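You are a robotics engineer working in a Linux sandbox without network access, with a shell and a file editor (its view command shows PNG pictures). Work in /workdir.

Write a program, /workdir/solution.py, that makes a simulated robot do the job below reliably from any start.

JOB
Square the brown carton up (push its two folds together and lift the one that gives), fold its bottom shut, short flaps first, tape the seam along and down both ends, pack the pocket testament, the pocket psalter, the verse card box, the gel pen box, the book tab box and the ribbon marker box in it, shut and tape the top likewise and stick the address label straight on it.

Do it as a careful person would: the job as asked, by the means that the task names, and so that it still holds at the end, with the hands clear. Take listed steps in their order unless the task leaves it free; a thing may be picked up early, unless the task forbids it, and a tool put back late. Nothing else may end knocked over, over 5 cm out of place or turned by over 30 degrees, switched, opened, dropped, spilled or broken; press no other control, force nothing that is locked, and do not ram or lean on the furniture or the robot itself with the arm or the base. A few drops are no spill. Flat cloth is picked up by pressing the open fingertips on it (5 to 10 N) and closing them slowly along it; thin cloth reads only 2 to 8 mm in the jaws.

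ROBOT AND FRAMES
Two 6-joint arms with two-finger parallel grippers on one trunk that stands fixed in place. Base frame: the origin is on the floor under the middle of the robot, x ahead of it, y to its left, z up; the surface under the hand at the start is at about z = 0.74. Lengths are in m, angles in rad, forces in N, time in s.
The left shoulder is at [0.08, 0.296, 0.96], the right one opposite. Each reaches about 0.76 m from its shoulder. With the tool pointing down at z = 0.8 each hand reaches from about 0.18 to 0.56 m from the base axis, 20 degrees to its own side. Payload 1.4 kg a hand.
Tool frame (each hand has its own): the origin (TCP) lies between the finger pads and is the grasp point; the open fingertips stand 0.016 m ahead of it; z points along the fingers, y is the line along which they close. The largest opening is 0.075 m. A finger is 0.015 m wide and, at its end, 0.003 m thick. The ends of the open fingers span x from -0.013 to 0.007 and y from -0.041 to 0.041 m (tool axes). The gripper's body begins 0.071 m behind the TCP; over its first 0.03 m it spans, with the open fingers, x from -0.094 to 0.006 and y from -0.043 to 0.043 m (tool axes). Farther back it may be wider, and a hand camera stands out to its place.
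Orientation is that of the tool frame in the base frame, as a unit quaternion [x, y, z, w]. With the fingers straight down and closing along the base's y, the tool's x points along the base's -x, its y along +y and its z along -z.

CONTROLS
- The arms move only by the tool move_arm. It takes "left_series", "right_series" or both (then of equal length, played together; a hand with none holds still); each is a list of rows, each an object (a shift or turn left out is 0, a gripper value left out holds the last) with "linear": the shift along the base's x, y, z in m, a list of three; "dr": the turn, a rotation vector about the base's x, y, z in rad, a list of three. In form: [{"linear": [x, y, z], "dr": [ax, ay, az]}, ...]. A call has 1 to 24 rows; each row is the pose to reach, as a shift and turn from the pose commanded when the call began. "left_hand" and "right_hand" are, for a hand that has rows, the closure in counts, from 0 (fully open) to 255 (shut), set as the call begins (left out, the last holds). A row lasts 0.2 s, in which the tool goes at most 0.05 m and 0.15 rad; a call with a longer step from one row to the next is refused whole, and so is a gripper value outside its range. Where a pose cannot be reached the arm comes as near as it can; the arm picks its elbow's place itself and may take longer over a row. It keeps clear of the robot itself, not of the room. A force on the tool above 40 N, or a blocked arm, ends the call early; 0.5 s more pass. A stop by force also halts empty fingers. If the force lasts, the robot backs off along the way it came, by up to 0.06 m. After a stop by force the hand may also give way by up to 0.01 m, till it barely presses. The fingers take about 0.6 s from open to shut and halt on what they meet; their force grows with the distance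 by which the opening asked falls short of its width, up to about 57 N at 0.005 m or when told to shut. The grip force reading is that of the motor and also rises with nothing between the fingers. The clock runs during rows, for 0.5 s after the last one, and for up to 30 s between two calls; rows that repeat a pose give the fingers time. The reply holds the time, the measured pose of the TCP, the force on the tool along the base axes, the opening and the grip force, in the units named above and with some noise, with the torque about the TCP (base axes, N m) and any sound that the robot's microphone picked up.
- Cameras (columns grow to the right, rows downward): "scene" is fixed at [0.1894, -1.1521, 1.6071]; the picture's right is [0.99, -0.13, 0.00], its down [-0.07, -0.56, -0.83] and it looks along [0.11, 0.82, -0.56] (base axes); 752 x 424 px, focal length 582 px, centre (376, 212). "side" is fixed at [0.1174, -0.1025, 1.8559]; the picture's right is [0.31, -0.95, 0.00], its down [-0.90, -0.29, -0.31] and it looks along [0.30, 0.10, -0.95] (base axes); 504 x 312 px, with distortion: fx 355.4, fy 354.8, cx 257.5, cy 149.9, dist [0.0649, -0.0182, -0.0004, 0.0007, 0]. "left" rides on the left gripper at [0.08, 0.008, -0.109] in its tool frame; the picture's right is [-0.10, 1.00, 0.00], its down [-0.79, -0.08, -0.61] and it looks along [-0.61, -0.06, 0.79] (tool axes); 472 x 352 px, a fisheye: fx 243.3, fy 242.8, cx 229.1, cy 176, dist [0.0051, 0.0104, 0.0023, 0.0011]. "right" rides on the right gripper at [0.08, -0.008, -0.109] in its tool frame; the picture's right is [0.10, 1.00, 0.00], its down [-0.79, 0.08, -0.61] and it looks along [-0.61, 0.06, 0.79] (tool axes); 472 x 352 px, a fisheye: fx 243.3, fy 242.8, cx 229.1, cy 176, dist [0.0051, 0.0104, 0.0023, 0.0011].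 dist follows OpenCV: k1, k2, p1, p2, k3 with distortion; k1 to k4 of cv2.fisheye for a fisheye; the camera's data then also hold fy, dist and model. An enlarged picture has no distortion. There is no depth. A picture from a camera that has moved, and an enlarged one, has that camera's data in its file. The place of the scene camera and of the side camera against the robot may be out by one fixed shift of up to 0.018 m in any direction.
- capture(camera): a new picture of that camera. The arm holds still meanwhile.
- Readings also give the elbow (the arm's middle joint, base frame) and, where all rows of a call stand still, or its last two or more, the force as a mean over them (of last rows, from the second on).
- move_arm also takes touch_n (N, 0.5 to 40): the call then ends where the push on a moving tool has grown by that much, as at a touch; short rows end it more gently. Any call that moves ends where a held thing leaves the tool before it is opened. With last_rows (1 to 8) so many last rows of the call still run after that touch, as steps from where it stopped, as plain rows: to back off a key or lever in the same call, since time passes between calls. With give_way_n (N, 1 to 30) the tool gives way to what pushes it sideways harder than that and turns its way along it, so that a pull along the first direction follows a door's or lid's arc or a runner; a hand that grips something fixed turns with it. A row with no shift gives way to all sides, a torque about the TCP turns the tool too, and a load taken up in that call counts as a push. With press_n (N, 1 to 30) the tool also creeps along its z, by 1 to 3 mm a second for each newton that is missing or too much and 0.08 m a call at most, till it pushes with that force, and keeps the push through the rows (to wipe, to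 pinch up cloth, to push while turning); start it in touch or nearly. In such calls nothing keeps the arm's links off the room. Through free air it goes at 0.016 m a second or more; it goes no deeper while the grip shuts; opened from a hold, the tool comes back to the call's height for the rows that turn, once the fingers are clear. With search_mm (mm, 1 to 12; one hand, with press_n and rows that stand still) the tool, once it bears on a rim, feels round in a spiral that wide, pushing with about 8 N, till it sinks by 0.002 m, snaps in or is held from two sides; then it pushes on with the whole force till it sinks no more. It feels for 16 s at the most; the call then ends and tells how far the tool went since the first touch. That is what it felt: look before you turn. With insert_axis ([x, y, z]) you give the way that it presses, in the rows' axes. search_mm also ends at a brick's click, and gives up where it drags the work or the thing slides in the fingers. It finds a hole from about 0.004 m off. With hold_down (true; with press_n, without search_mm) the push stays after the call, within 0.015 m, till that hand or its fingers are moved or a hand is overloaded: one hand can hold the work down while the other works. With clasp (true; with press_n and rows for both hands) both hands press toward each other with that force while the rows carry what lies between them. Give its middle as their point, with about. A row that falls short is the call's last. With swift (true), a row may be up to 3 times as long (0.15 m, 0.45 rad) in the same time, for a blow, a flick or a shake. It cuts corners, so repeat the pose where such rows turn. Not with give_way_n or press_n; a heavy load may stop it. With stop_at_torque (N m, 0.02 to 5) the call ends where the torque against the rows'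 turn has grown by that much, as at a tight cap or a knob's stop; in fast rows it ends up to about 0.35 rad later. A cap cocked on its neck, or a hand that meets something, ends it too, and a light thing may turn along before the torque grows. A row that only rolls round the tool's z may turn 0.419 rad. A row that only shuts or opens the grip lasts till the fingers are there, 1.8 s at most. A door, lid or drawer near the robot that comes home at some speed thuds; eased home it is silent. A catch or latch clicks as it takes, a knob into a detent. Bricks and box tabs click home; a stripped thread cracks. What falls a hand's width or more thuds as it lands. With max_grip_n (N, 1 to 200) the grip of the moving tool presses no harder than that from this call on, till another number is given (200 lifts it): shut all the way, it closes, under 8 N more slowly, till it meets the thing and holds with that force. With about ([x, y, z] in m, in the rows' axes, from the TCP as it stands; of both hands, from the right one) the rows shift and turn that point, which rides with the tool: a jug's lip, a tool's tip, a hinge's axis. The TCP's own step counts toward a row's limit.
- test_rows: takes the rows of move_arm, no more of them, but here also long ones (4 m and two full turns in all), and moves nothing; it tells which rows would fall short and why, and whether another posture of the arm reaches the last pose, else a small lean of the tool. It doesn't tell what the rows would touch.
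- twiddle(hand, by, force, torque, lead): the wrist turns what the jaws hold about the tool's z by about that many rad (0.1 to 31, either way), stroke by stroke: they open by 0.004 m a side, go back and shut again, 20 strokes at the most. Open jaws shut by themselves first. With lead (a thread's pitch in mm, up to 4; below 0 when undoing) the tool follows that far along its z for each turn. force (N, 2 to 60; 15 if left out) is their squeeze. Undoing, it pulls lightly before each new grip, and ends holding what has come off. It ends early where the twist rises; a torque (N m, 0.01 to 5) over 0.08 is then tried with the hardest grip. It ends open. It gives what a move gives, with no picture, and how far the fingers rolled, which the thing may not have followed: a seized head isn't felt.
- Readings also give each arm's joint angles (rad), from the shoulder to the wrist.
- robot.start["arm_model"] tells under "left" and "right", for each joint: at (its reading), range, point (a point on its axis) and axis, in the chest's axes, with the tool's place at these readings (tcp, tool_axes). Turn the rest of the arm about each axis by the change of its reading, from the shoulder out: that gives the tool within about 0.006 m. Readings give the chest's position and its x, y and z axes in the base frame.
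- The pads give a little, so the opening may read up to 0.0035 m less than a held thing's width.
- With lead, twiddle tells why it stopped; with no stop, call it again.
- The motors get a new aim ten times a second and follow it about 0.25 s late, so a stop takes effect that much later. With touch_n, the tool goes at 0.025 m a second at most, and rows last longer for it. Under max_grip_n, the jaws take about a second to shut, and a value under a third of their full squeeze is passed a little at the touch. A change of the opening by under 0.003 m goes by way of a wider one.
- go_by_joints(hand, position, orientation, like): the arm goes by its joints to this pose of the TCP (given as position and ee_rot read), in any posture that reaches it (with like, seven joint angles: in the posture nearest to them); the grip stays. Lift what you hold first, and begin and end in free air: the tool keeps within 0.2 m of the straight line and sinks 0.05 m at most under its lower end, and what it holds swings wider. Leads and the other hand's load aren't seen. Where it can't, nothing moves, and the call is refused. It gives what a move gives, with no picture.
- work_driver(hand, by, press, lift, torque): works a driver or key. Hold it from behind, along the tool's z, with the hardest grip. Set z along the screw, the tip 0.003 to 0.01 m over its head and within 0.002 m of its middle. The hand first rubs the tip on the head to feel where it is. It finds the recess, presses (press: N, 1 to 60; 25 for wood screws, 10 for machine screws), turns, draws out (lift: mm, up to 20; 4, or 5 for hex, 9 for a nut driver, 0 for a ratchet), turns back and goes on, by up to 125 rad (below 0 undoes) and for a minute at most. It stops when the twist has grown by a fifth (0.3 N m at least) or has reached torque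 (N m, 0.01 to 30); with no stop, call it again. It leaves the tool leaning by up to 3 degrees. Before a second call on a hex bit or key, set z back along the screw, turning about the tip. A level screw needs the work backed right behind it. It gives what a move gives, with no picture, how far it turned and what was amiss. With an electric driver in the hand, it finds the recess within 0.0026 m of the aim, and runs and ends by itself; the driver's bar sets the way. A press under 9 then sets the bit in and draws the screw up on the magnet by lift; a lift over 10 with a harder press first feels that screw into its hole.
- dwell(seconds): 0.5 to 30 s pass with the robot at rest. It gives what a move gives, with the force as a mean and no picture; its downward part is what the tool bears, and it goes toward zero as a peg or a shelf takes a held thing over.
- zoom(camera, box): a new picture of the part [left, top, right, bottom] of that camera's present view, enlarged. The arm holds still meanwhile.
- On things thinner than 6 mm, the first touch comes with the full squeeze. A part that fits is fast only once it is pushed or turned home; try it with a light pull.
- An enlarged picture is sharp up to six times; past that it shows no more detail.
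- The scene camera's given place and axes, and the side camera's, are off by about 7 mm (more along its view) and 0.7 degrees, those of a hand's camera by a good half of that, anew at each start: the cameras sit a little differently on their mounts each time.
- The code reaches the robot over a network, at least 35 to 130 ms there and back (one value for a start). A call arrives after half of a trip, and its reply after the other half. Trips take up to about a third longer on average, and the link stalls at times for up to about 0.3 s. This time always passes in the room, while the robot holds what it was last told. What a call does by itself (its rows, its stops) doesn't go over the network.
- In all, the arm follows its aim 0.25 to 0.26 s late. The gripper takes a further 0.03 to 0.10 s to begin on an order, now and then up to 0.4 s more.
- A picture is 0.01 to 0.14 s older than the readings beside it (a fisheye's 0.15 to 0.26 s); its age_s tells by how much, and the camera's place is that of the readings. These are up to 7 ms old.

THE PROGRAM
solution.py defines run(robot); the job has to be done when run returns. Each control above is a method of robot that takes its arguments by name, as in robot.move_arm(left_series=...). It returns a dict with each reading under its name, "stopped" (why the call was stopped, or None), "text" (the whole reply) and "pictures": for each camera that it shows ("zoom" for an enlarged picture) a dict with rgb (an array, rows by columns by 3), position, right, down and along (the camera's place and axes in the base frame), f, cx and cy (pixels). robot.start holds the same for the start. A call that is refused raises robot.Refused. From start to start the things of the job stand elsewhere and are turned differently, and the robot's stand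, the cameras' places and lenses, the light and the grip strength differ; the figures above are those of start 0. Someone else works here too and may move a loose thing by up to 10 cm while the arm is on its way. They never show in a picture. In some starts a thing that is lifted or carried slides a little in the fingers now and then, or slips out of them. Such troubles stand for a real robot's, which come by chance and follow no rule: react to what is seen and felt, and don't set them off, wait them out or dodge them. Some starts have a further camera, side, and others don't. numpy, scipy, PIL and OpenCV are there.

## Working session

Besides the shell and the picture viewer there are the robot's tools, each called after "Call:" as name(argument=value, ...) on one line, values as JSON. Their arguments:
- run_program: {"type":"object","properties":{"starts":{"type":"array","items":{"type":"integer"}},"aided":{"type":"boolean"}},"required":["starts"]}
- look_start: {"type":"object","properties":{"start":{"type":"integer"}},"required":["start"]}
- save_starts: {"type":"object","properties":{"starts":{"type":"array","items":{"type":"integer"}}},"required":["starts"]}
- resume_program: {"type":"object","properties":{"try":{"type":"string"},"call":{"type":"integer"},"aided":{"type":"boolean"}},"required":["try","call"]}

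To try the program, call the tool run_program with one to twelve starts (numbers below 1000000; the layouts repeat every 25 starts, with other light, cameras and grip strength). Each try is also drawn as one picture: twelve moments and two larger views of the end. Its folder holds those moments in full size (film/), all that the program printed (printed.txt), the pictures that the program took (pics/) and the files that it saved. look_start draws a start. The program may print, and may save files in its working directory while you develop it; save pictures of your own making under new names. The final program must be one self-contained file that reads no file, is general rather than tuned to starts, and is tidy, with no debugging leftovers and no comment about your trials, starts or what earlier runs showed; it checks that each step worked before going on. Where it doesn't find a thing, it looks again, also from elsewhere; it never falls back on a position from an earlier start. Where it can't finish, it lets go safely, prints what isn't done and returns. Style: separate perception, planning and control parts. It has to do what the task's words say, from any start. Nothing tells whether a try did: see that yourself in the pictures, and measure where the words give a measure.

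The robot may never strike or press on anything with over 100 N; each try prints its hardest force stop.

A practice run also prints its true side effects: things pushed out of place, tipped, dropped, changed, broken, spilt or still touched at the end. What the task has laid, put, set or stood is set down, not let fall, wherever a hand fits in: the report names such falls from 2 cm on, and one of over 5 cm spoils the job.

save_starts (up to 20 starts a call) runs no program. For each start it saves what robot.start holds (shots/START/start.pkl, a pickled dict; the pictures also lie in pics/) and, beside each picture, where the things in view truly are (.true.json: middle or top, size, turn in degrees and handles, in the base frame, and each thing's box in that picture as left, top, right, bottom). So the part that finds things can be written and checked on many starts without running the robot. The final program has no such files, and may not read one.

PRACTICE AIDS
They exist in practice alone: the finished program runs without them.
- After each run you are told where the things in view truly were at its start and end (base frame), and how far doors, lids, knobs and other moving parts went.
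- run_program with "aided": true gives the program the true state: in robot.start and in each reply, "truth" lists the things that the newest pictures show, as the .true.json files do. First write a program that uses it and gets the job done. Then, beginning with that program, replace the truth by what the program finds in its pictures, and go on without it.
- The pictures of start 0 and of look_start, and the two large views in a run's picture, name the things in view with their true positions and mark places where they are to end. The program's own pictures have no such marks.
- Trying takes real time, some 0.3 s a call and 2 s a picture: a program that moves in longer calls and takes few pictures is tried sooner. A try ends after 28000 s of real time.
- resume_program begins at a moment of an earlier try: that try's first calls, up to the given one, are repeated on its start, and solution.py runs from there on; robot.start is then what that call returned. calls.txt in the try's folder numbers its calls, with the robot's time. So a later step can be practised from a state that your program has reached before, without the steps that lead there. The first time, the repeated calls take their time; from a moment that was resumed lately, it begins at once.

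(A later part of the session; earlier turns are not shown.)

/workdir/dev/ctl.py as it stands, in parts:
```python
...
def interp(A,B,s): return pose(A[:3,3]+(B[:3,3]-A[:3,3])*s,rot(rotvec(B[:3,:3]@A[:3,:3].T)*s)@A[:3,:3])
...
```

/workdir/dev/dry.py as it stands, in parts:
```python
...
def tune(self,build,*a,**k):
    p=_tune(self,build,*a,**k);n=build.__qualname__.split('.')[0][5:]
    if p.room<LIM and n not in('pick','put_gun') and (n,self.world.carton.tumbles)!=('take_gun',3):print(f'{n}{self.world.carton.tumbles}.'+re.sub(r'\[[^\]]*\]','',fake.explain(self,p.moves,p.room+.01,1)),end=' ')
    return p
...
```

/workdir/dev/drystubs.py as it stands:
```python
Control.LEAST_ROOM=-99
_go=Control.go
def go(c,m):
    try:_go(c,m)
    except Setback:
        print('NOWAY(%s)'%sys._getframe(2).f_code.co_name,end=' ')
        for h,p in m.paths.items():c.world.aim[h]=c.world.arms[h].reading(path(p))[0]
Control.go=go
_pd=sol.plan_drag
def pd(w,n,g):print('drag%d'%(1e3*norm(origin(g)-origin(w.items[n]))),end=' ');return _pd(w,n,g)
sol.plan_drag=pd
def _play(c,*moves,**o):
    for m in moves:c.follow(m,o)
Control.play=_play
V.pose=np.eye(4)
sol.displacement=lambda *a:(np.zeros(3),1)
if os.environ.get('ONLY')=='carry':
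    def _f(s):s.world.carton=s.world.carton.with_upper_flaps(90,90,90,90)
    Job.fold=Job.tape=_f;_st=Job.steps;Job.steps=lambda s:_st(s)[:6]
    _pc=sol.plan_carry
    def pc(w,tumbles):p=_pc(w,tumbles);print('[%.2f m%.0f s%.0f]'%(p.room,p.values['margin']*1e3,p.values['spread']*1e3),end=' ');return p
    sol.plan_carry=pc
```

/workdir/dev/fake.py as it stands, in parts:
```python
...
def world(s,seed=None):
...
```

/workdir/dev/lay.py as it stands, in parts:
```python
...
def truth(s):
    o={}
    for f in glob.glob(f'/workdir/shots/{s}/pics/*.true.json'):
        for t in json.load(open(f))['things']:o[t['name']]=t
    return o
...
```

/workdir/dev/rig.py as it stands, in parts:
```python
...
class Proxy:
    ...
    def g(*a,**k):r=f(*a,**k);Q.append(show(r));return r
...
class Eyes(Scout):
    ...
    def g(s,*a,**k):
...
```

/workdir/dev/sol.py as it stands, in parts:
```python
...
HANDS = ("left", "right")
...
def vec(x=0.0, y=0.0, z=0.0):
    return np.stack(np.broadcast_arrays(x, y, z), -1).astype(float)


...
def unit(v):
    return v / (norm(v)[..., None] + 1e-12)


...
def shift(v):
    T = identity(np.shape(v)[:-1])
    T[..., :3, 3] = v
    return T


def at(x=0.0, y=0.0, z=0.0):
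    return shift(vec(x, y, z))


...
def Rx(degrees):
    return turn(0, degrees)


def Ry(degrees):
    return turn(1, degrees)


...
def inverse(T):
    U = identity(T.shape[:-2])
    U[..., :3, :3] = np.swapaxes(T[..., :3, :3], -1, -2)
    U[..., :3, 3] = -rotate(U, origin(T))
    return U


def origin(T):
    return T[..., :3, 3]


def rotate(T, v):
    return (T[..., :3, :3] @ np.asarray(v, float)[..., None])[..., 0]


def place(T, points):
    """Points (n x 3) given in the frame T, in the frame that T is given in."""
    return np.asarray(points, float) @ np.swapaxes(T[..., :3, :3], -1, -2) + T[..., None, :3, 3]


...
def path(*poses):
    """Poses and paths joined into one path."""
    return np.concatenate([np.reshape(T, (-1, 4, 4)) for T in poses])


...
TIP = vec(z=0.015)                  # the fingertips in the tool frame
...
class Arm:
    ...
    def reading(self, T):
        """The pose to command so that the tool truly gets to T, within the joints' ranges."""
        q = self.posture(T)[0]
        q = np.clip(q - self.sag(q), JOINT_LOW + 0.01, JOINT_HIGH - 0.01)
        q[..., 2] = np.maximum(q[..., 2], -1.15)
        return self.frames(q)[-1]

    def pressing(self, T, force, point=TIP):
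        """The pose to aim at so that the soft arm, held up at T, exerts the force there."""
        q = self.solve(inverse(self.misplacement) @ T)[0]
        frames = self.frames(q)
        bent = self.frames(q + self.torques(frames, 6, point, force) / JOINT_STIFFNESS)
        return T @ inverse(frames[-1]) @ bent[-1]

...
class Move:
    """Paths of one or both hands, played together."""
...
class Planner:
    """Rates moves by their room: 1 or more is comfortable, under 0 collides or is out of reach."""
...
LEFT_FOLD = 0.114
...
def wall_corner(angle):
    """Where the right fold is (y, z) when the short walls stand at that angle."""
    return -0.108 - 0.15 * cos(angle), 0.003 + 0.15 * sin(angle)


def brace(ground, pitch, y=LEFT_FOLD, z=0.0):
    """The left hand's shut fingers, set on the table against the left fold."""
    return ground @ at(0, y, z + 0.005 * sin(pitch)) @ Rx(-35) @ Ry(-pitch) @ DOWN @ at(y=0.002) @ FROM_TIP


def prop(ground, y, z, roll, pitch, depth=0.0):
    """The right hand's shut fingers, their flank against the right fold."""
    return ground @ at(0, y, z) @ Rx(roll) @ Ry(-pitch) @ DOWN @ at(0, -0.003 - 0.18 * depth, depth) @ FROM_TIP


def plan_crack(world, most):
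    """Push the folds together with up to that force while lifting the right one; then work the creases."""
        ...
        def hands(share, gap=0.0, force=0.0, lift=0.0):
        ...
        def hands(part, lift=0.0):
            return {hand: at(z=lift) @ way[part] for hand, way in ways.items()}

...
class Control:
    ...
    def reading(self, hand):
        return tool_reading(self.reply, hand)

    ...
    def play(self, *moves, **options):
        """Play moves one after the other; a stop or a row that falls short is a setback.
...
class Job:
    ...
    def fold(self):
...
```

Call:
run_program(starts=[0], aided=true)

```text
start 0: the program ran to its end; ended at 15 s after 12 calls; force stops 0; side effects: none; picture: runs/083_start0/film.png
truly, at the start (base frame, m): brown carton middle [0.335, 0.068, 0.742], turned -89.0 degrees; pocket testament middle [0.429, 0.295, 0.752], turned -42.0 degrees; brown carton inside top [0.291, 0.067, 0.818], turned -89.0 degrees; pocket psalter middle [0.28, 0.268, 0.749], turned -76.0 degrees; verse card box middle [0.634, 0.263, 0.752], turned 147.0 degrees; gel pen box middle [0.544, 0.258, 0.751], turned 179.0 degrees; book tab box middle [0.257, 0.363, 0.75], turned -42.0 degrees; ribbon marker box middle [0.612, 0.388, 0.75], turned -90.0 degrees; address label middle [0.327, -0.439, 0.815], turned -94.0 degrees; brown carton back bottom flap middle [0.249, -0.083, 0.751], turned to 0.0 degrees (shut 90.0, open 0.0); brown carton back wall middle [0.338, -0.082, 0.751], turned to 178.0 degrees (shut 90.0, open 0.0); brown carton right bottom flap middle [0.254, -0.118, 0.744], turned to -0.0 degrees (shut 90.0, open 0.0); brown carton front bottom flap middle [0.247, 0.067, 0.742], turned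 to 0.0 degrees (shut 90.0, open 0.0); brown carton right wall middle [0.339, -0.117, 0.744], turned to 2.0 degrees (shut 90.0, open 0.0); brown carton left bottom flap middle [0.25, 0.102, 0.748], turned to 0.0 degrees (shut 90.0, open 0.0); brown carton left wall middle [0.335, 0.103, 0.748], turned to 2.0 degrees (shut 90.0, open 0.0)
truly, at the end (base frame, m): brown carton middle [0.335, 0.068, 0.742], turned -89.0 degrees; pocket testament middle [0.429, 0.295, 0.752], turned -42.0 degrees; brown carton inside top [0.291, 0.067, 0.818], turned -89.0 degrees; pocket psalter middle [0.28, 0.268, 0.749], turned -76.0 degrees; verse card box middle [0.634, 0.263, 0.752], turned 147.0 degrees; gel pen box middle [0.544, 0.258, 0.751], turned 179.0 degrees; book tab box middle [0.257, 0.363, 0.75], turned -42.0 degrees; ribbon marker box middle [0.612, 0.388, 0.75], turned -90.0 degrees; address label middle [0.327, -0.439, 0.815], turned -94.0 degrees; brown carton right wall middle [0.339, -0.117, 0.744], turned to 2.0 degrees (shut 90.0, open 0.0); brown carton right bottom flap middle [0.254, -0.118, 0.744], turned to -0.0 degrees (shut 90.0, open 0.0); red tape gun middle [0.394, -0.258, 0.769], turned 4.0 degrees; brown carton back wall middle [0.338, -0.082, 0.751], turned to 178.0 degrees (shut 90.0, open 0.0); brown carton back bottom flap middle [0.249, -0.083, 0.751], turned to 0.0 degrees (shut 90.0, open 0.0); brown carton back top flap middle [0.427, -0.08, 0.751], turned to 0.0 degrees (shut 90.0, open 0.0); brown carton left wall middle [0.335, 0.103, 0.748], turned to 2.0 degrees (shut 90.0, open 0.0)
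truly, parts that move: brown carton back bottom flap turns from 90 (shut) to 0 (open) degrees: 0 at the start, 0 to 0 on the way, 0 at the end; brown carton back wall turns from 90 (shut) to 0 (open) degrees: 178 at the start, 178 to 178 on the way, 178 at the end; brown carton right bottom flap turns from 90 (shut) to 0 (open) degrees: -0 at the start, -0 to -0 on the way, -0 at the end; brown carton front bottom flap turns from 90 (shut) to 0 (open) degrees: 0 at the start, 0 to 0 on the way, 0 at the end; brown carton right wall turns from 90 (shut) to 0 (open) degrees: 2 at the start, 2 to 2 on the way, 2 at the end; brown carton left bottom flap turns from 90 (shut) to 0 (open) degrees: 0 at the start, 0 to 0 on the way, 0 at the end; brown carton left wall turns from 90 (shut) to 0 (open) degrees: 2 at the start, 2 to 2 on the way, 2 at the end; brown carton back top flap turns from 90 (shut) to 0 (open) degrees: 0 at the start, 0 to 0 on the way, 0 at the end
free [-3.2 -0.7 -0.6] [-0.2  0.1 -0.2] 1.8 None
joints same [ 0.1 -0.4  0. ] [-0.2 -0.  -0.2] 2.6 None
time: 2.6
left_position: [0.3114, 0.2423, 0.9835]
left_ee_rot: [0.002, 1.0, -0.004, 0.002]
left_ft_force: [0.4, 0.2, 0.2]
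left_ft_torque: [-0.01, -0.01, 0.04]
left_gripper_width: 0.0749
left_finger_force: 0.2
left_joint angles: [0.19, 0.105, 0.0, 1.7, 1.332, 1.564, 0.185]
left_elbow: [0.1062, 0.2891
still [-0.1 -0.5 -0.1] [-0.2 -0.  -0.2] 3.7 None
updown [-0.   0.9  1.2] [-0.2 -0.1  0.1] 5.3 None
spoiled [-10.   -4.1   1.2] [-0.2 -0.1  0.1] 5.3 None
joints [-1.2 -1.3 -0.8] [-0.2 -0.   0.3] 6.2 None
still [-1.2 -1.3 -0.7] [-0.2 -0.   0.3] 7.2 None
updown [ 1.9 -0.2  0. ] [-0.2  0.1 -0.2] 8.8 None
far [ 5.  -0.3 -3. ] [-0.  -1.7 -0.2] 12.2 None
time: 12.2
left_position: [0.3114, 0.2423, 0.9835]
left_ee_rot: [0.002, 1.0, -0.004, 0.002]
left_ft_force: [0.1, 0.1, -0.1]
left_ft_torque: [0.02, -0.02, 0.04]
left_gripper_width: 0.0749
left_finger_force: 0.1
left_joint angles: [0.19, 0.105, 0.0, 1.7, 1.332, 1.564, 0.185]
left_elbow: [0.1062, 0.2891, 1.2222]
right_position: [0.5167, -0.2057, 0.8159]
right_ee_rot: [0.019, 0.963, 0.259, -0.064]
right_ft_force: [8.1, 0.8, -2.9]
right_ft_torque: [-0.03, -0.2, -0.04]
right_gripper_width: 0.0747
right_finger_force: 0.0
right_joint angles: [0.021, 1.321, 0.0, 0.485, 1.454, 1.042, 0.028]
right_elbow:
updown [-2.4  1.5  0.5] [-0.1 -0.1  0. ] 15.1 None
```

```bash
cd /workdir && tools/ed <<'E'
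sub('50','''# A point of the tool that bears on a surface, where it is expected, and the surface's normal.
Contact = namedtuple("Contact", "point spot normal")''','''# A point of the tool that bears on a surface, the spot where it is expected, the surface's normal,
# and how far along that the surface may be from the spot.
Contact = namedtuple("Contact", "point spot normal slack", defaults=(0.033,))


def tip_contact(tool, normal, slack=0.033):
    return Contact(TIP, place(tool, [TIP])[0], normal, slack)''')
sub('60','''        trim = {}
        for move in moves:
            trim = {hand: trim.get(hand, vec()) * (hand in move.feel) for hand in move.paths}
''','''        trim = dict.fromkeys(HANDS, vec())
        for move in moves:
            trim.update({hand: trim[hand] / 2 for hand in move.paths if hand not in move.feel})
''')
sub('60','''< 0.033, f"the {hand} hand has found nothing to press on")
                    trim[hand] += (off - trim[hand]) @ contact.normal * contact.normal''','''< contact.slack, f"the {hand} hand has missed its contact")
                    trim[hand] = trim[hand] + (off - trim[hand]) @ contact.normal * contact.normal''')
sub('60','''        As long as a hand presses on a surface, its moves are shifted to where that was last felt.
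''','''        A hand's moves are shifted to where it last felt the surface that it presses on; the shift
        fades when it leaves the surface.
''')
sub('60','''                    self.play(Move({hand: at(z=[0.01, 0.07]) @ back}, 0.015))
''','''                    self.play(Move({hand: at(z=[0.01, 0.07]) @ back}, 0.015))
            self.renew_aim(hand)

    def renew_aim(self, hand):
        """Rows count from the commanded pose, which is not known after a stop; so command it outright."""
        aim = self.world.aim[hand]
        try:
            self.reply = self.robot.go_by_joints(
                hand=hand, position=origin(aim).tolist(), like=list(self.reply[f"{hand}_joint angles"]),
                orientation=Rotation.from_matrix(aim[:3, :3]).as_quat().tolist())
        except self.robot.Refused:
            self.world.aim[hand] = self.reading(hand)
''')
sub('52','''def brace(ground, pitch, y=LEFT_FOLD, z=0.0):''','''def brace(ground, pitch, y=LEFT_FOLD, z=0.0, lean=35):''')
sub('52','''@ Rx(-35) @ Ry(-pitch)''','''@ Rx(-lean) @ Ry(-pitch)''')
cut('52','def plan_crack','def plan_raise','''def plan_crack(world, squeeze):
    """Push the folds together with that force while lifting the right one; then work the creases."""
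    ground, (left, right) = world.carton.ground, world.arms.values()
    work = dict(touch=("table",), ignore=("carton",))
    felt = dict(feel=dict.fromkeys(HANDS), **work)

    def build(left_pitch, right_pitch, left_x, right_x, right_gap):
        on_left, on_right = partial(brace, ground @ at(left_x), left_pitch), partial(prop, ground @ at(right_x))

        def beside(z):
            return {"left": on_left(LEFT_FOLD + 0.012, z, 15),
                    "right": on_right(RIGHT_FOLD - right_gap, z, -5, right_pitch)}

        def pushing(right_tool, force, z=0.0, down=5):
            left_tool = on_left(z=z + 0 * force, lean=28)
            push = unit(origin(left_tool @ shift(TIP)) - origin(right_tool @ shift(TIP))) * vec(force, force, force)
            return {"left": left.pressing(left_tool, -push * (1, 1, 0) - vec(z=down)),
                    "right": right.pressing(right_tool, push)}

        flat = on_right(RIGHT_FOLD, 0.004, -5, right_pitch)
        lifted = on_right(RIGHT_FOLD + np.array([0, 0.001, 0.004]), np.array([0.016, 0.03, 0.06]),
                          np.array([-5, -4, 6]), right_pitch)
        angle = np.r_[25:76:5, 70:29:-10]
        (y, z), share = wall_corner(angle), (angle - 15) / 75
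        arc = on_right(y - 0.001, z, np.interp(angle, [25, 40, 75], [4, -8, -13]),
                       right_pitch + (12 - right_pitch / 2) * share, 0.004 - 0.002 * share)
        creasing = np.r_[np.interp(angle[:11], [25, 35, 50], [squeeze - 3, 11, 5]), [1] * 5]
        table = {hand: tip_contact(tool, vec(z=1), 0.007) for hand, tool in beside(0).items()}
        folds = {hand: tip_contact(tool, rotate(ground, vec(y=1)), 0.013)
                 for hand, tool in pushing(flat, 0, down=0).items()}
        return {"hover": Move(beside(0.05), opening=dict.fromkeys(HANDS, 0.0)),
                "lower": Move(beside(0.008), 0.02, **work),
                "feel": Move(beside(-0.0015), 0.004, 1, feel=table, **work),
                "rise": Move(beside(0.004), **felt),
                "meet": Move(pushing(flat, 0, 0.003, 0), 0.004, 1, **felt),
                "brace": Move(pushing(flat, 1), 0.004, 1, **felt),
                "load": Move(pushing(flat, 7), 0.008, feel=folds, **work),
                "lift": Move(pushing(lifted, np.array([12, squeeze, squeeze])), 0.006, **felt),
                "crease": Move(pushing(arc, creasing, down=3), 0.014, **felt),
                "free": Move({"left": on_left([0.118, 0.125], np.array([0.005, 0.05]), 28),
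                              "right": shift(rotate(ground, vec(0, -0.015, [0, 0.05]))) @ arc[-1]}, **work)}

    return Planner(world).tune(build, left_pitch=(0, 0, 20), right_pitch=(0, -10, 20), left_x=(0, -0.03, 0.025),
                               right_x=(0, -0.03, 0.025), right_gap=(0.016, 0.01, 0.018))


''')
sub('52','LEFT_FOLD = 0.114','LEFT_FOLD, RIGHT_FOLD = 0.114, -0.256')
sub('52','''        walls = {hand: Contact(TIP, place(tool, [TIP])[0], rotate(carton.ground, vec(y=1)))
                 for hand, tool in hands(0).items()}''','''        walls = {hand: tip_contact(tool, rotate(carton.ground, vec(y=1))) for hand, tool in hands(0).items()}''')
sub('70','most=min(30 + 2 * self.setbacks, 35)','squeeze=min(21 + 2 * self.setbacks, 27)')
E
cat tools/dry; cat tools/dryall; cat dev/dry.py | head -120; tools/sol "src='078_start312',step=1,upto=1,tries=1,trace={'crack.lift':4}"
```

```text
#!/bin/bash
/workdir/tools/build; OMP_NUM_THREADS=1 OPENBLAS_NUM_THREADS=1 python3 /workdir/dev/dry.py "$@"
#!/bin/bash
# dryall N...: dry runs on two processors
/workdir/tools/build; echo "$@" | xargs -n1 -P2 sh -c 'OMP_NUM_THREADS=1 OPENBLAS_NUM_THREADS=1 python3 /workdir/dev/dry.py $0 2>&1 | tail -n 3' | sort -n | cut -c1-${W:-300}
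"""dry N...: the whole job on an echoing robot with ideal perception, per layout"""
import sys,os,re;sys.path.insert(0,'/workdir/dev')
import sol,pickle,lay,fake,time
from sol import *
class Echo:
    Refused=RuntimeError
    def __init__(s): s.start=pickle.load(open('/workdir/shots/10/start.pkl','rb'));s.t=0;s.name=None
    def rep(s,aim={}):
        w=J.world;r=dict(s.start,stopped=None,text='',time=s.t)
        for h in HANDS:
            T=aim.get(h,w.aim[h]);r[h+'_position']=origin(T);r[h+'_ee_rot']=Rotation.from_matrix(T[:3,:3]).as_quat();r[h+'_gripper_width']=max(ITEMS[s.name][1] if s.name and h=='left' else .022 if len(w.packed)<6 or J.bare or w.hold is not None else 0,w.opening[h])
        return r
    def dwell(s,seconds): s.t+=seconds;return s.rep()
    def move_arm(s,**k):
        w=J.world;a={}
        for h in HANDS:
            if h+'_series' in k:
                r=k[h+'_series'][-1];T=twist([0,0,0]+r['dr'])@w.aim[h];T[:3,3]=origin(w.aim[h])+r['linear'];a[h]=T;n=len(k[h+'_series'])
        s.t+=.5+.2*n;return s.rep(a)
class V:
    def disregard(s,x):return s
class Blind(Scout):
    n=0
    def glance(s,*a):s.n+=1;return V()
    def stayed(s,*a):s.n+=len(a[1]);return True
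    def sights(s,*a):return True
    def calibrate(s):
        w=s.world;w.arms,w.carton,w.fixed=W.arms,W.carton,W.fixed
    def overview(s,names):s.world.items.update({n:W.items[n] for n in names})
    def find_item(s,n):s.control.robot.name=n;Scout.find_item(s,n)
def locate(v,model,g,*a):return {gun_solids:W.gun,label_solids:W.feeder if g[2,3]<.82 else g}.get(model,g),1
sol.Scout=Blind;sol.locate=locate;sol.search=lambda v,m,g,*a:g;sol.coverage=lambda *a:np.array([1,0]);sol.fit_carton=lambda v,g,*a:(g,1);sol.fit_hold=lambda v,t,g:(g,1);sol.taped_shares=lambda *a:{}
if os.path.exists('/workdir/dev/drystubs.py'):exec(open('/workdir/dev/drystubs.py').read())
_tune=Planner.tune;LIM=float(os.environ.get('LIM',0))
def tune(self,build,*a,**k):
    p=_tune(self,build,*a,**k);n=build.__qualname__.split('.')[0][5:]
    if p.room<LIM and n not in('pick','put_gun') and (n,self.world.carton.tumbles)!=('take_gun',3):print(f'{n}{self.world.carton.tumbles}.'+re.sub(r'\[[^\]]*\]','',fake.explain(self,p.moves,p.room+.01,1)),end=' ')
    return p
Planner.tune=tune;Job.TRIES=1;sol.print=lambda x:print('<%s>'%x,end=' ')
for s in map(int,sys.argv[1:]):
    W=fake.world(s%25,s);R=Echo();J=Job(R);t=time.time();print(s,origin(W.carton.ground)[:2],end=' ')
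    for st in J.steps():
        if not J.attempt(*st):pickle.dump(J.world,open(f'/tmp/dry{s}.pkl','wb'));break
    print(''.join('AB'[PILES[n]>0] for n in J.world.packed),flush=True)
```

Call:
resume_program(try="078_start312", call=81, aided=true)

```text
start 312: the program ran to its end; ended at 223 s after 30 calls; force stops 0; side effects: none; picture: runs/084_start312/film.png
truly, at the start (base frame, m): brown carton middle [0.389, 0.088, 0.742], turned -77.0 degrees; pocket testament middle [0.319, 0.254, 0.752], turned -84.0 degrees; brown carton inside top [0.345, 0.078, 0.818], turned -77.0 degrees; pocket psalter middle [0.335, 0.352, 0.749], turned -117.0 degrees; verse card box middle [0.432, 0.259, 0.752], turned -90.0 degrees; gel pen box middle [0.565, 0.36, 0.751], turned -9.0 degrees; book tab box middle [0.471, 0.387, 0.75], turned 179.0 degrees; ribbon marker box middle [0.659, 0.241, 0.75], turned -103.0 degrees; address label middle [0.388, -0.429, 0.815], turned -101.0 degrees; brown carton back bottom flap middle [0.336, -0.078, 0.751], turned to 0.0 degrees (shut 90.0, open 0.0); brown carton front bottom flap middle [0.302, 0.068, 0.742], turned to 0.0 degrees (shut 90.0, open 0.0); brown carton left bottom flap middle [0.298, 0.103, 0.748], turned to 0.0 degrees (shut 90.0, open 0.0); brown carton right bottom flap middle [0.347, -0.111, 0.744], turned to -0.0 degrees (shut 90.0, open 0.0); brown carton back wall middle [0.422, -0.058, 0.751], turned to 178.0 degrees (shut 90.0, open 0.0); brown carton left wall middle [0.381, 0.122, 0.748], turned to 2.0 degrees (shut 90.0, open 0.0); brown carton right wall middle [0.43, -0.093, 0.744], turned to 2.0 degrees (shut 90.0, open 0.0)
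truly, at the end (base frame, m): brown carton middle [0.389, 0.093, 0.742], turned -78.0 degrees; pocket testament middle [0.319, 0.254, 0.752], turned -84.0 degrees; brown carton inside top [0.345, 0.083, 0.819], turned -78.0 degrees; pocket psalter middle [0.335, 0.352, 0.749], turned -117.0 degrees; verse card box middle [0.432, 0.259, 0.752], turned -90.0 degrees; gel pen box middle [0.565, 0.36, 0.751], turned -9.0 degrees; book tab box middle [0.471, 0.387, 0.75], turned 179.0 degrees; ribbon marker box middle [0.659, 0.241, 0.75], turned -103.0 degrees; address label middle [0.388, -0.429, 0.815], turned -101.0 degrees; brown carton back bottom flap middle [0.334, -0.073, 0.751], turned to 0.3 degrees (shut 90.0, open 0.0); brown carton right bottom flap middle [0.345, -0.106, 0.744], turned to 0.1 degrees (shut 90.0, open 0.0); brown carton back wall middle [0.421, -0.053, 0.751], turned to 178.0 degrees (shut 90.0, open 0.0); brown carton left bottom flap middle [0.298, 0.109, 0.748], turned to 0.1 degrees (shut 90.0, open 0.0); brown carton right wall middle [0.428, -0.088, 0.744], turned to 2.0 degrees (shut 90.0, open 0.0); brown carton front bottom flap middle [0.302, 0.074, 0.742], turned to 0.0 degrees (shut 90.0, open 0.0); brown carton left wall middle [0.381, 0.127, 0.748], turned to 2.0 degrees (shut 90.0, open 0.0)
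truly, parts that move: brown carton back bottom flap turns from 90 (shut) to 0 (open) degrees: 0 at the start, 0 to 0.3 on the way, 0.3 at the end; brown carton front bottom flap turns from 90 (shut) to 0 (open) degrees: 0 at the start, 0 to 0 on the way, 0 at the end; brown carton left bottom flap turns from 90 (shut) to 0 (open) degrees: 0 at the start, 0 to 0.1 on the way, 0.1 at the end; brown carton right bottom flap turns from 90 (shut) to 0 (open) degrees: -0 at the start, -0 to 0.1 on the way, 0.1 at the end; brown carton back wall turns from 90 (shut) to 0 (open) degrees: 178 at the start, 177.9 to 178 on the way, 178 at the end; brown carton left wall turns from 90 (shut) to 0 (open) degrees: 2 at the start, 2 to 2.1 on the way, 2 at the end; brown carton right wall turns from 90 (shut) to 0 (open) degrees: 2 at the start, 2 to 2.1 on the way, 2 at the end; brown carton left top flap turns from 90 (shut) to 0 (open) degrees: 0 at the start, 0 to 0.1 on the way, 0.1 at the end
```

```bash
cd /workdir && cut -c1-220 runs/084*/log.txt
```

```text
== step 1 call 81 172s cpu 0 square the carton
 plan crack 0.09 5.4s left_pitch=2.6 right_pitch=9.36 left_x=-0.0162 right_x=-0.0255 right_gap=0.0105 brace:l.free[0]=0.09(finger/testament)
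  *87 stayed True q 0.94@1 0s
  #88 crack.lower l:e[-2  1  2] F[-3  1  3] r:e[-2 -1  2] F[-1 -1  3]  | carton[0.389, 0.088, 0.742] y-77.0 t0 gun[0.425, -0.261, 0.769] y3.0 t0
  #89 crack.feel l:e[-1  0  3] F[-1  1  7] r:e[-2  0  5] F[-4 -2 11]  | carton[0.389, 0.088, 0.742] y-77.0 t0 gun[0.425, -0.261, 0.769] y3.0 t0
  #90 crack.rise l:e[0 0 0] F[ 0  1 -4] r:e[-1  0 -1] F[ 3  1 -3]  | carton[0.389, 0.088, 0.742] y-77.0 t0 gun[0.425, -0.261, 0.769] y3.0 t0
  #91 crack.meet l:e[0 1 0] F[0 0 3] r:e[ 0 -1  0] F[ 1 -1  0]  | carton[0.389, 0.093, 0.742] y-77.0 t0 gun[0.425, -0.261, 0.769] y3.0 t0
  #92 crack.brace l:e[ 0 -2  5] F[-1  3 13] r:e[ 0 -3  0] F[-4 -4  2]  | carton[0.389, 0.093, 0.742] y-77.0 t0 gun[0.425, -0.261, 0.769] y3.0 t0
  #93 crack.load l:e[-5  8 -1] F[-4 10 10] r:e[  1 -20   0] F[ -2 -10   0]  | carton[0.389, 0.093, 0.742] y-77.0 t0 gun[0.425, -0.261, 0.769] y3.0 t0
     . l:e[-9 17 -7] F[ 0 14 10] r:e[  3 -35  -2] F[  2 -12  -3]   carton[0.389, 0.093, 0.744] y-77.0 t1 gun[0.425, -0.261, 0.769] y3.0 t0
     . l:e[-13  28 -15] F[-9 19 12] r:e[  6 -52  -3] F[  9 -12  -2]   carton[0.389, 0.093, 0.748] y-77.0 t3 gun[0.425, -0.261, 0.769] y3.0 t0
     . l:e[-14  32 -19] F[ 1 22 13] r:e[  9 -58  -8] F[  6 -17   0]   carton[0.389, 0.093, 0.751] y-77.0 t5 gun[0.425, -0.261, 0.769] y3.0 t0
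     . l:e[-14  32 -18] F[-3 22  5] r:e[ 12 -53 -13] F[  4 -15  -1]   carton[0.389, 0.093, 0.757] y-77.0 t8 gun[0.425, -0.261, 0.769] y3.0 t0
  #97 crack.lift l:e[-14  31 -19] F[-3 22  5] r:e[ 12 -53 -14] F[  4 -15  -1]  | carton[0.389, 0.093, 0.757] y-77.0 t8 gun[0.425, -0.261, 0.769] y3.0 t0
  #98 crack.crease l:e[-2  0  2] F[-2  5  9] r:e[  0 -10   1] F[-2 -5  2]  | carton[0.388, 0.095, 0.763] y-78.0 t11 gun[0.425, -0.261, 0.769] y3.0 t0
  #99 crack.free l:e[ 0  0 -2] F[ 0  0 -3] r:e[ 0 -1 -1] F[-2 -1 -3]  | carton[0.389, 0.093, 0.742] y-78.0 t0 gun[0.425, -0.261, 0.769] y3.0 t0
  *105 find_carton 394,95,13 t0 w2 true -1,1,1 t0 w2 q 0.93 0.93 1s
square the carton: the fold has not given
FAIL gave up
```

```bash
cd /workdir && ls -d runs/079* runs/08[0-2]*; cut -c1-200 runs/079*/log.txt | tail -30; cut -c1-200 runs/080*/log.txt | tail -50
```

```text
runs/079_start312
runs/080_start312
runs/081_start309
runs/082_start309
== step 1 call 81 172s cpu 1 square the carton
down l:[-36 131   2] t-11 F[-3  4 21] dq[1 0] r:[  19 -277    7] t-5 F[ 0 -1  2] dq[0 0] w 2.0 t 0 0.742
== step 1 call 81 172s cpu 0 square the carton
--- 35 5 20 0 -0.03 0.02 -5 0.025 0.004 0
down l:[-33 128   2] t-15 F[-4  4 17] dq[1 0] r:[  18 -277    7] t-5 F[ 0 -1  2] dq[0 0] w 2.0 t 0
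brace l:[-33 117   2] t-35 F[-3  7 16] dq[-1  2] r:[  18 -277    6] t-5 F[-1 -1  2] dq[0 0] w 2.0 t 0
f26 l:[-32 111   5] t-37 F[-7 24  1] dq[  8 -11] r:[  20 -251   28] t-4 F[  7 -24   1] dq[ 0 19] w 2.0 t 3
2.0
--- 28 5 0 0 0 0.02 -5 0.025 0.004 0
down l:[  0 129   1] t-15 F[-3  2  6] dq[0 0] r:[  19 -277    7] t-5 F[ 0 -1  2] dq[0 0] w 2.0 t 0
brace l:[ -1 117   0] t-27 F[-1  1 10] dq[0 1] r:[  19 -277    7] t-5 F[-2 -1  1] dq[0 0] w 2.0 t 0
f26 l:[  0 112   3] t-29 F[-1 23  3] dq[  8 -14] r:[  20 -249   27] t-3 F[ -5 -24   2] dq[ 2 19] w 2.0 t 3
2.0
--- 28 5 0 0 0 0.02 -5 0.008 0.004 0
down l:[  1 125   2] t-16 F[0 0 4] dq[0 1] r:[  19 -275    5] t-5 F[-1 -1  2] dq[-1  0] w 2.0 t 0
brace l:[  0 118   1] t-27 F[0 0 6] dq[1 1] r:[  19 -274    5] t-5 F[-4  0  2] dq[-1  0] w 2.0 t 0
f26 l:[  2 112   3] t-29 F[ 1 23  3] dq[  8 -14] r:[  21 -250   12] t-4 F[  4 -24   2] dq[ 2 19] w 2.0 t 1
2.0
--- 28 5 0 0 0 0.02 -5 0.05 0.004 0
down l:[  2 122   3] t-16 F[0 0 5] dq[0 1] r:[  21 -276    3] t-5 F[0 0 2] dq[0 0] w 2.0 t 0
brace l:[  1 118   2] t-27 F[-2 -2  5] dq[0 1] r:[  21 -276    3] t-5 F[-1  1  2] dq[0 0] w 2.0 t 0
f18 l:[  3 113   4] t-28 F[ 5 15 -2] dq[  5 -10] r:[  21 -248   55] t-3 F[ -2 -14   2] dq[ 3 12] w 10.5 t 4
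2.7
--- 28 5 0 0 0 0.02 18 0.025 0.007 0
down l:[  2 123   3] t-17 F[ 1 -3  7] dq[0 1] r:[  19 -278    7] t18 F[-6  1  2] dq[0 0] w 2.7 t 0
brace l:[  0 118   2] t-27 F[-1  0  4] dq[0 1] r:[  20 -278    7] t18 F[-5  0  1] dq[0 0] w 2.7 t 0
f12 l:[  4 114   2] t-28 F[ 3  9 -1] dq[ 2 -6] r:[  18 -253   30] t19 F[ 8 -9 -1] dq[0 8] w 11.4 t 0
3.6
--- 35 5 20 0 -0.03 0.02 -5 0.025 0.004 0
down l:[-29 123   3] t-17 F[-1  1  6] dq[0 2] r:[  20 -275    5] t-5 F[-4 -2  1] dq[0 0] w 3.6 t 0
brace l:[-31 115   5] t-35 F[0 1 9] dq[-1  2] r:[  19 -275    5] t-5 F[-2  0  2] dq[0 0] w 3.6 t 0
f12 l:[-31 112   6] t-36 F[-2 10  7] dq[ 2 -5] r:[  21 -257   26] t-5 F[  4 -13  -3] dq[0 9] w 11.7 t 0
3.1
```

```bash
cd /workdir && cat > dev/xcrack.py <<'E'
import sys; sys.path.insert(0,'/workdir/dev')
import rig
from sol import *
def go(job,tilt=33,down=2,lp=0,rp=0,lx=0,rx=0,roll=20,lift=.04,rz=.009,top=28,lz=0.001):
    print('---',tilt,down,lp,rp,lx,rx,roll,lift,rz,lz)
    w,c=job.world,job.control;R=c.robot
    g,(L,Rr)=w.carton.ground,w.arms.values();dz={h:0 for h in HANDS}
    def onl(y=LEFT_FOLD,z=0.,t=tilt): return brace(g@at(lx),lp,y,z+dz['left'],t)
    onr=lambda y,z,r=-5:prop(g@at(rx),y,z+dz['right'],r,rp)
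    def show(s):
        o=s
        for h in HANDS:
            T=inverse(g)@c.tool(h);o+=f" {h[0]}:{np.round((place(T,[TIP])[0]-vec(z=dz[h]))*1e3,1)} t{np.degrees(np.arctan2(T[1,2],-T[2,2])):.0f} F{np.round(rotate(inverse(g),c.reply[h+'_ft_force'])).astype(int)}"
        print(f"{o} w {R.truth['brown carton left wall']['now']} t {R.truth['brown carton']['tilt']}")
    c.go(Move({'left':onl(.126,.05,15),'right':onr(-.27,.05)},opening=dict.fromkeys(HANDS,0.)))
    c.play(Move({'left':onl(.126,.008,15),'right':onr(-.27,.008)},.02))
    c.play(Move({'left':onl(.126,-.002,15),'right':onr(-.27,-.002)},.004,1));show('down')
    for h,T in(('left',onl(.126,0,15)),('right',onr(-.27,0))):dz[h]=place(c.tool(h),[TIP])[0][2]-place(T,[TIP])[0][2]
    c.play(Move({'left':path(onl(.126,.004,15),onl(z=.004)),'right':path(onr(-.27,rz),onr(-.262,rz))},.004,1))
    c.play(Move({'left':onl(z=lz)},.004,1));show('brace')
    def squeeze(lift,force,r):
        push=rotate(g,unit(vec(lx-rx,.37,-lift-.005)))*force
        return {'left':L.pressing(onl(z=lz),-push*(1,1,0)-vec(z=down)),'right':Rr.pressing(onr(-.256+lift**2/.74,rz+lift,r),push)}
    c.play(Move(squeeze(0,1,-5),.004));show('meet')
    c.play(Move(squeeze(0,7,-5),.008));show('load')
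    c.play(Move(squeeze(lift,9,-5),.008),Move(squeeze(lift,9,roll),.008));show('rolled')
    for f in range(12,top+1,2):
        try:c.play(Move(squeeze(lift,f,roll),.008))
        except Setback as e:print(e);break
        if R.truth['brown carton left wall']['now']>6:break
    show(f'f{f}')
E
cat > solution.py <<'E'
import sys; sys.path.insert(0,'/workdir/dev')
import rig,xcrack
def run(robot):
    job=rig.run(robot,src='078_start312',step=1,upto=0)
    xcrack.go(job,rx=.02)
E
tools/build
```

```text
(no output)
```

Call:
resume_program(try="078_start312", call=81, aided=true)

```text
start 312: the program ran to its end; ended at 195 s after 12 calls; force stops 0; side effects: kit carton is still touched; kit carton right is still touched; kit carton back is still touched; picture: runs/085_start312/film.png
truly, at the start (base frame, m): brown carton middle [0.389, 0.088, 0.742], turned -77.0 degrees; pocket testament middle [0.319, 0.254, 0.752], turned -84.0 degrees; brown carton inside top [0.345, 0.078, 0.818], turned -77.0 degrees; pocket psalter middle [0.335, 0.352, 0.749], turned -117.0 degrees; verse card box middle [0.432, 0.259, 0.752], turned -90.0 degrees; gel pen box middle [0.565, 0.36, 0.751], turned -9.0 degrees; book tab box middle [0.471, 0.387, 0.75], turned 179.0 degrees; ribbon marker box middle [0.659, 0.241, 0.75], turned -103.0 degrees; address label middle [0.388, -0.429, 0.815], turned -101.0 degrees; brown carton back bottom flap middle [0.336, -0.078, 0.751], turned to 0.0 degrees (shut 90.0, open 0.0); brown carton front bottom flap middle [0.302, 0.068, 0.742], turned to 0.0 degrees (shut 90.0, open 0.0); brown carton left bottom flap middle [0.298, 0.103, 0.748], turned to 0.0 degrees (shut 90.0, open 0.0); brown carton right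 bottom flap middle [0.347, -0.111, 0.744], turned to -0.0 degrees (shut 90.0, open 0.0); brown carton back wall middle [0.422, -0.058, 0.751], turned to 178.0 degrees (shut 90.0, open 0.0); brown carton left wall middle [0.381, 0.122, 0.748], turned to 2.0 degrees (shut 90.0, open 0.0); brown carton right wall middle [0.43, -0.093, 0.744], turned to 2.0 degrees (shut 90.0, open 0.0)
truly, at the end (base frame, m): brown carton middle [0.387, 0.092, 0.748], turned -77.0 degrees; pocket testament middle [0.319, 0.254, 0.752], turned -84.0 degrees; brown carton inside top [0.343, 0.086, 0.825], turned -77.0 degrees; pocket psalter middle [0.335, 0.352, 0.749], turned -117.0 degrees; verse card box middle [0.432, 0.259, 0.752], turned -90.0 degrees; gel pen box middle [0.565, 0.36, 0.751], turned -9.0 degrees; book tab box middle [0.471, 0.387, 0.75], turned 179.0 degrees; ribbon marker box middle [0.659, 0.241, 0.75], turned -103.0 degrees; address label middle [0.388, -0.429, 0.815], turned -101.0 degrees; brown carton left wall middle [0.379, 0.128, 0.762], turned to 8.8 degrees (shut 90.0, open 0.0); brown carton right wall middle [0.429, -0.087, 0.77], turned to 8.8 degrees (shut 90.0, open 0.0); red tape gun middle [0.425, -0.261, 0.769], turned 3.0 degrees; brown carton left top flap middle [0.462, 0.147, 0.762], turned to 0.0 degrees (shut 90.0, open 0.0); brown carton left bottom flap middle [0.296, 0.108, 0.762], turned to 0.0 degrees (shut 90.0, open 0.0); brown carton back wall middle [0.42, -0.051, 0.783], turned to 171.2 degrees (shut 90.0, open 0.0); brown carton right bottom flap middle [0.346, -0.106, 0.77], turned to -0.0 degrees (shut 90.0, open 0.0)
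truly, parts that move: brown carton back bottom flap turns from 90 (shut) to 0 (open) degrees: 0 at the start, 0 to 0 on the way, 0 at the end; brown carton front bottom flap turns from 90 (shut) to 0 (open) degrees: 0 at the start, 0 to 0 on the way, 0 at the end; brown carton left bottom flap turns from 90 (shut) to 0 (open) degrees: 0 at the start, 0 to 0 on the way, 0 at the end; brown carton right bottom flap turns from 90 (shut) to 0 (open) degrees: -0 at the start, -0 to -0 on the way, -0 at the end; brown carton back wall turns from 90 (shut) to 0 (open) degrees: 178 at the start, 171.2 to 178 on the way, 171.2 at the end; brown carton left wall turns from 90 (shut) to 0 (open) degrees: 2 at the start, 2 to 8.8 on the way, 8.8 at the end; brown carton right wall turns from 90 (shut) to 0 (open) degrees: 2 at the start, 2 to 8.8 on the way, 8.8 at the end; brown carton left top flap turns from 90 (shut) to 0 (open) degrees: 0 at the start, 0 to 0 on the way, 0 at the end
```

```bash
cd /workdir && cut -c1-220 runs/085*/log.txt
```

```text
== step 1 call 81 172s cpu 0 square the carton
--- 33 2 0 0 0 0.02 20 0.04 0.009 0.001
down l:[ -1.5 128.4   0.4] t-15 F[-1  1  7] r:[  18.8 -273.     2.8] t-5 F[3 0 7] w 2.0 t 0
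brace l:[  0.1 115.8   0.7] t-33 F[-1 -1  2] r:[  19.2 -265.5    8.3] t-5 F[ 0 -1 -1] w 2.0 t 0
meet l:[ -0.2 115.4   0.5] t-33 F[-1  0  2] r:[  19.5 -260.2    9. ] t-5 F[-6 -3  0] w 2.0 t 0
load l:[ -0.4 113.8   0.7] t-33 F[2 8 2] r:[  20.8 -257.2    9.1] t-5 F[-7 -8  1] w 2.0 t 0
rolled l:[ -0.  113.9   0.9] t-34 F[2 6 1] r:[  18.5 -253.9   48.7] t20 F[-3 -7  3] w 2.0 t 6
f14 l:[ -0.3 112.6   0.9] t-34 F[ 2 13  2] r:[  17.6 -251.7   47.7] t20 F[  9 -11  -1] w 8.4 t 3
```

```bash
cd /workdir && tools/ed <<'E'
sub('52','''def prop(ground, y, z, roll, pitch, depth=0.0):
    """The right hand's shut fingers, their flank against the right fold."""
    return ground @ at(0, y, z) @ Rx(roll) @ Ry(-pitch) @ DOWN @ at(0, -0.003 - 0.18 * depth, depth) @ FROM_TIP''','''def prop(ground, pitch, y, z, lean=-5):
    """The right hand's shut fingers against the right fold."""
    return ground @ at(0, y, z + 0.005 * abs(sin(pitch))) @ Rx(lean) @ Ry(-pitch) @ DOWN @ at(y=-0.003) @ FROM_TIP''')
sub('52','lean=35):','lean=33):')
cut('52','def plan_crack','def plan_raise','''def plan_crack(world, squeeze):
    """Push the folds together with that force while lifting the right one; then work the creases.

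    The flat carton gives only to a push at the height of its hinges. So the fingertips feel for
    the table first, and the right hand leans onto its tip as soon as it is clear of the tape gun.
    """
    ground, (left, right) = world.carton.ground, world.arms.values()
    work = dict(touch=("table",), ignore=("carton",))
    felt = dict(feel=dict.fromkeys(HANDS), **work)

    def build(left_pitch, right_pitch, left_x, right_x):
        on_left = partial(brace, ground @ at(left_x), left_pitch)
        on_right = partial(prop, ground @ at(right_x), right_pitch)

        def beside(left_z, right_z):
            return {"left": on_left(LEFT_FOLD + 0.012, left_z, 15), "right": on_right(RIGHT_FOLD - 0.013, right_z)}

        def pushing(right_tool, force, left_z=0.001):
            force = np.asarray(force, float)
            left_tool = on_left(z=np.full(force.shape, left_z))
            push = unit(origin(left_tool @ shift(TIP)) - origin(right_tool @ shift(TIP))) * force[..., None]
            return {"left": left.pressing(left_tool, -push * (1, 1, 0) - vec(z=np.minimum(force, 2))),
                    "right": right.pressing(right_tool, push)}

        flat = on_right(RIGHT_FOLD, 0.009)
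        lifted = on_right(RIGHT_FOLD + 0.002, 0.049, [-5, 20, 20])
        angle = np.r_[20:76:5, 70:29:-10]
        arc = on_right(*wall_corner(angle), np.interp(angle, [20, 75], [20, 10]))
        creasing = np.r_[np.interp(angle[:12], [20, 30, 50], [squeeze, 13, 5]), [1] * 5]
        table = {hand: tip_contact(tool, vec(z=1), 0.008) for hand, tool in beside(0, 0).items()}
        folds = {hand: tip_contact(tool, rotate(ground, vec(y=1)), 0.013) for hand, tool in pushing(flat, 0).items()}
        return {"hover": Move(beside(0.05, 0.05), opening=dict.fromkeys(HANDS, 0.0)),
                "lower": Move(beside(0.008, 0.008), 0.02, **work),
                "feel": Move(beside(-0.002, -0.002), 0.004, 1, feel=table, **work),
                "rise": Move(beside(0.004, 0.009), **felt),
                "meet": Move(pushing(flat, 0, 0.004), 0.004, **felt),
                "brace": Move(pushing(flat, 0), 0.004, 1, **felt),
                "load": Move(pushing(flat, 7), 0.008, feel=folds, **work),
                "lift": Move(pushing(lifted, [9, 9, squeeze]), 0.008, 1, **felt),
                "crease": Move(pushing(arc, creasing), 0.014, **felt),
                "free": Move({"left": on_left([0.118, 0.125], np.array([0.005, 0.05]), 25),
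                              "right": shift(rotate(ground, vec(0, -0.015, [0, 0.05]))) @ arc[-1]}, **work)}

    return Planner(world).tune(build, left_pitch=(0, 0, 12), right_pitch=(0, -10, 20),
                               left_x=(0, -0.03, 0.025), right_x=(0, -0.03, 0.025))


''')
sub('70','squeeze=min(21 + 2 * self.setbacks, 27)','squeeze=min(22 + 2 * self.setbacks, 28)')
E
tools/sol "src='078_start313',step=1,upto=1,tries=1,trace={'crack.lift':5,'crack.crease':6}"
```

```text
(no output)
```

Call:
resume_program(try="078_start313", call=76, aided=true)

```text
start 313: the program ran to its end; ended at 269 s after 52 calls; force stops 0; side effects: none; picture: runs/086_start313/film.png
truly, at the start (base frame, m): brown carton middle [0.395, 0.111, 0.742], turned -94.0 degrees; pocket testament middle [0.243, 0.28, 0.752], turned 162.0 degrees; brown carton inside top [0.351, 0.114, 0.818], turned -94.0 degrees; pocket psalter middle [0.279, 0.417, 0.749], turned -129.0 degrees; verse card box middle [0.39, 0.291, 0.752], turned 17.0 degrees; gel pen box middle [0.496, 0.354, 0.751], turned 11.0 degrees; book tab box middle [0.392, 0.405, 0.75], turned 89.0 degrees; ribbon marker box middle [0.623, 0.419, 0.75], turned 168.0 degrees; address label middle [0.324, -0.387, 0.815], turned -92.0 degrees; brown carton back bottom flap middle [0.298, -0.033, 0.751], turned to 0.0 degrees (shut 90.0, open 0.0); brown carton front bottom flap middle [0.307, 0.117, 0.742], turned to 0.0 degrees (shut 90.0, open 0.0); brown carton back wall middle [0.386, -0.038, 0.751], turned to 178.0 degrees (shut 90.0, open 0.0); brown carton left bottom flap middle [0.313, 0.151, 0.748], turned to 0.0 degrees (shut 90.0, open 0.0); brown carton left wall middle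 [0.398, 0.146, 0.748], turned to 2.0 degrees (shut 90.0, open 0.0); brown carton back top flap middle [0.475, -0.044, 0.751], turned to 0.0 degrees (shut 90.0, open 0.0); brown carton front top flap middle [0.484, 0.106, 0.742], turned to 0.0 degrees (shut 90.0, open 0.0)
truly, at the end (base frame, m): brown carton middle [0.398, 0.042, 0.742], turned -91.0 degrees; pocket testament middle [0.243, 0.28, 0.752], turned 162.0 degrees; brown carton inside top [0.354, 0.043, 0.818], turned -91.0 degrees; pocket psalter middle [0.279, 0.417, 0.749], turned -129.0 degrees; verse card box middle [0.442, 0.315, 0.752], turned 19.0 degrees; gel pen box middle [0.496, 0.354, 0.751], turned 11.0 degrees; book tab box middle [0.392, 0.405, 0.75], turned 89.0 degrees; ribbon marker box middle [0.623, 0.419, 0.75], turned 168.0 degrees; address label middle [0.324, -0.387, 0.815], turned -92.0 degrees; brown carton back bottom flap middle [0.309, 0.046, 0.895], turned to 0.0 degrees (shut 90.0, open 0.0); brown carton right bottom flap middle [0.311, -0.067, 0.819], turned to -0.0 degrees (shut 90.0, open 0.0); brown carton back wall middle [0.398, 0.044, 0.895], turned to 89.2 degrees (shut 90.0, open 0.0); brown carton left bottom flap middle [0.316, 0.156, 0.819], turned to 0.0 degrees (shut 90.0, open 0.0); brown carton right wall middle [0.396, -0.069, 0.819], turned to 90.8 degrees (shut 90.0, open 0.0); brown carton left wall middle [0.4, 0.155, 0.819], turned to 90.8 degrees (shut 90.0, open 0.0); brown carton back top flap middle [0.487, 0.042, 0.895], turned to 0.0 degrees (shut 90.0, open 0.0)
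truly, parts that move: brown carton back bottom flap turns from 90 (shut) to 0 (open) degrees: 0 at the start, 0 to 0 on the way, 0 at the end; brown carton front bottom flap turns from 90 (shut) to 0 (open) degrees: 0 at the start, 0 to 0 on the way, 0 at the end; brown carton back wall turns from 90 (shut) to 0 (open) degrees: 178 at the start, 45 to 178 on the way, 89.2 at the end; brown carton left bottom flap turns from 90 (shut) to 0 (open) degrees: 0 at the start, 0 to 0 on the way, 0 at the end; brown carton left wall turns from 90 (shut) to 0 (open) degrees: 2 at the start, 2 to 135 on the way, 90.8 at the end; brown carton back top flap turns from 90 (shut) to 0 (open) degrees: 0 at the start, 0 to 0 on the way, 0 at the end; brown carton front top flap turns from 90 (shut) to 0 (open) degrees: 0 at the start, 0 to 0.1 on the way, 0 at the end; brown carton left top flap turns from 90 (shut) to 0 (open) degrees: 0 at the start, 0 to 3 on the way, 3 at the end
```

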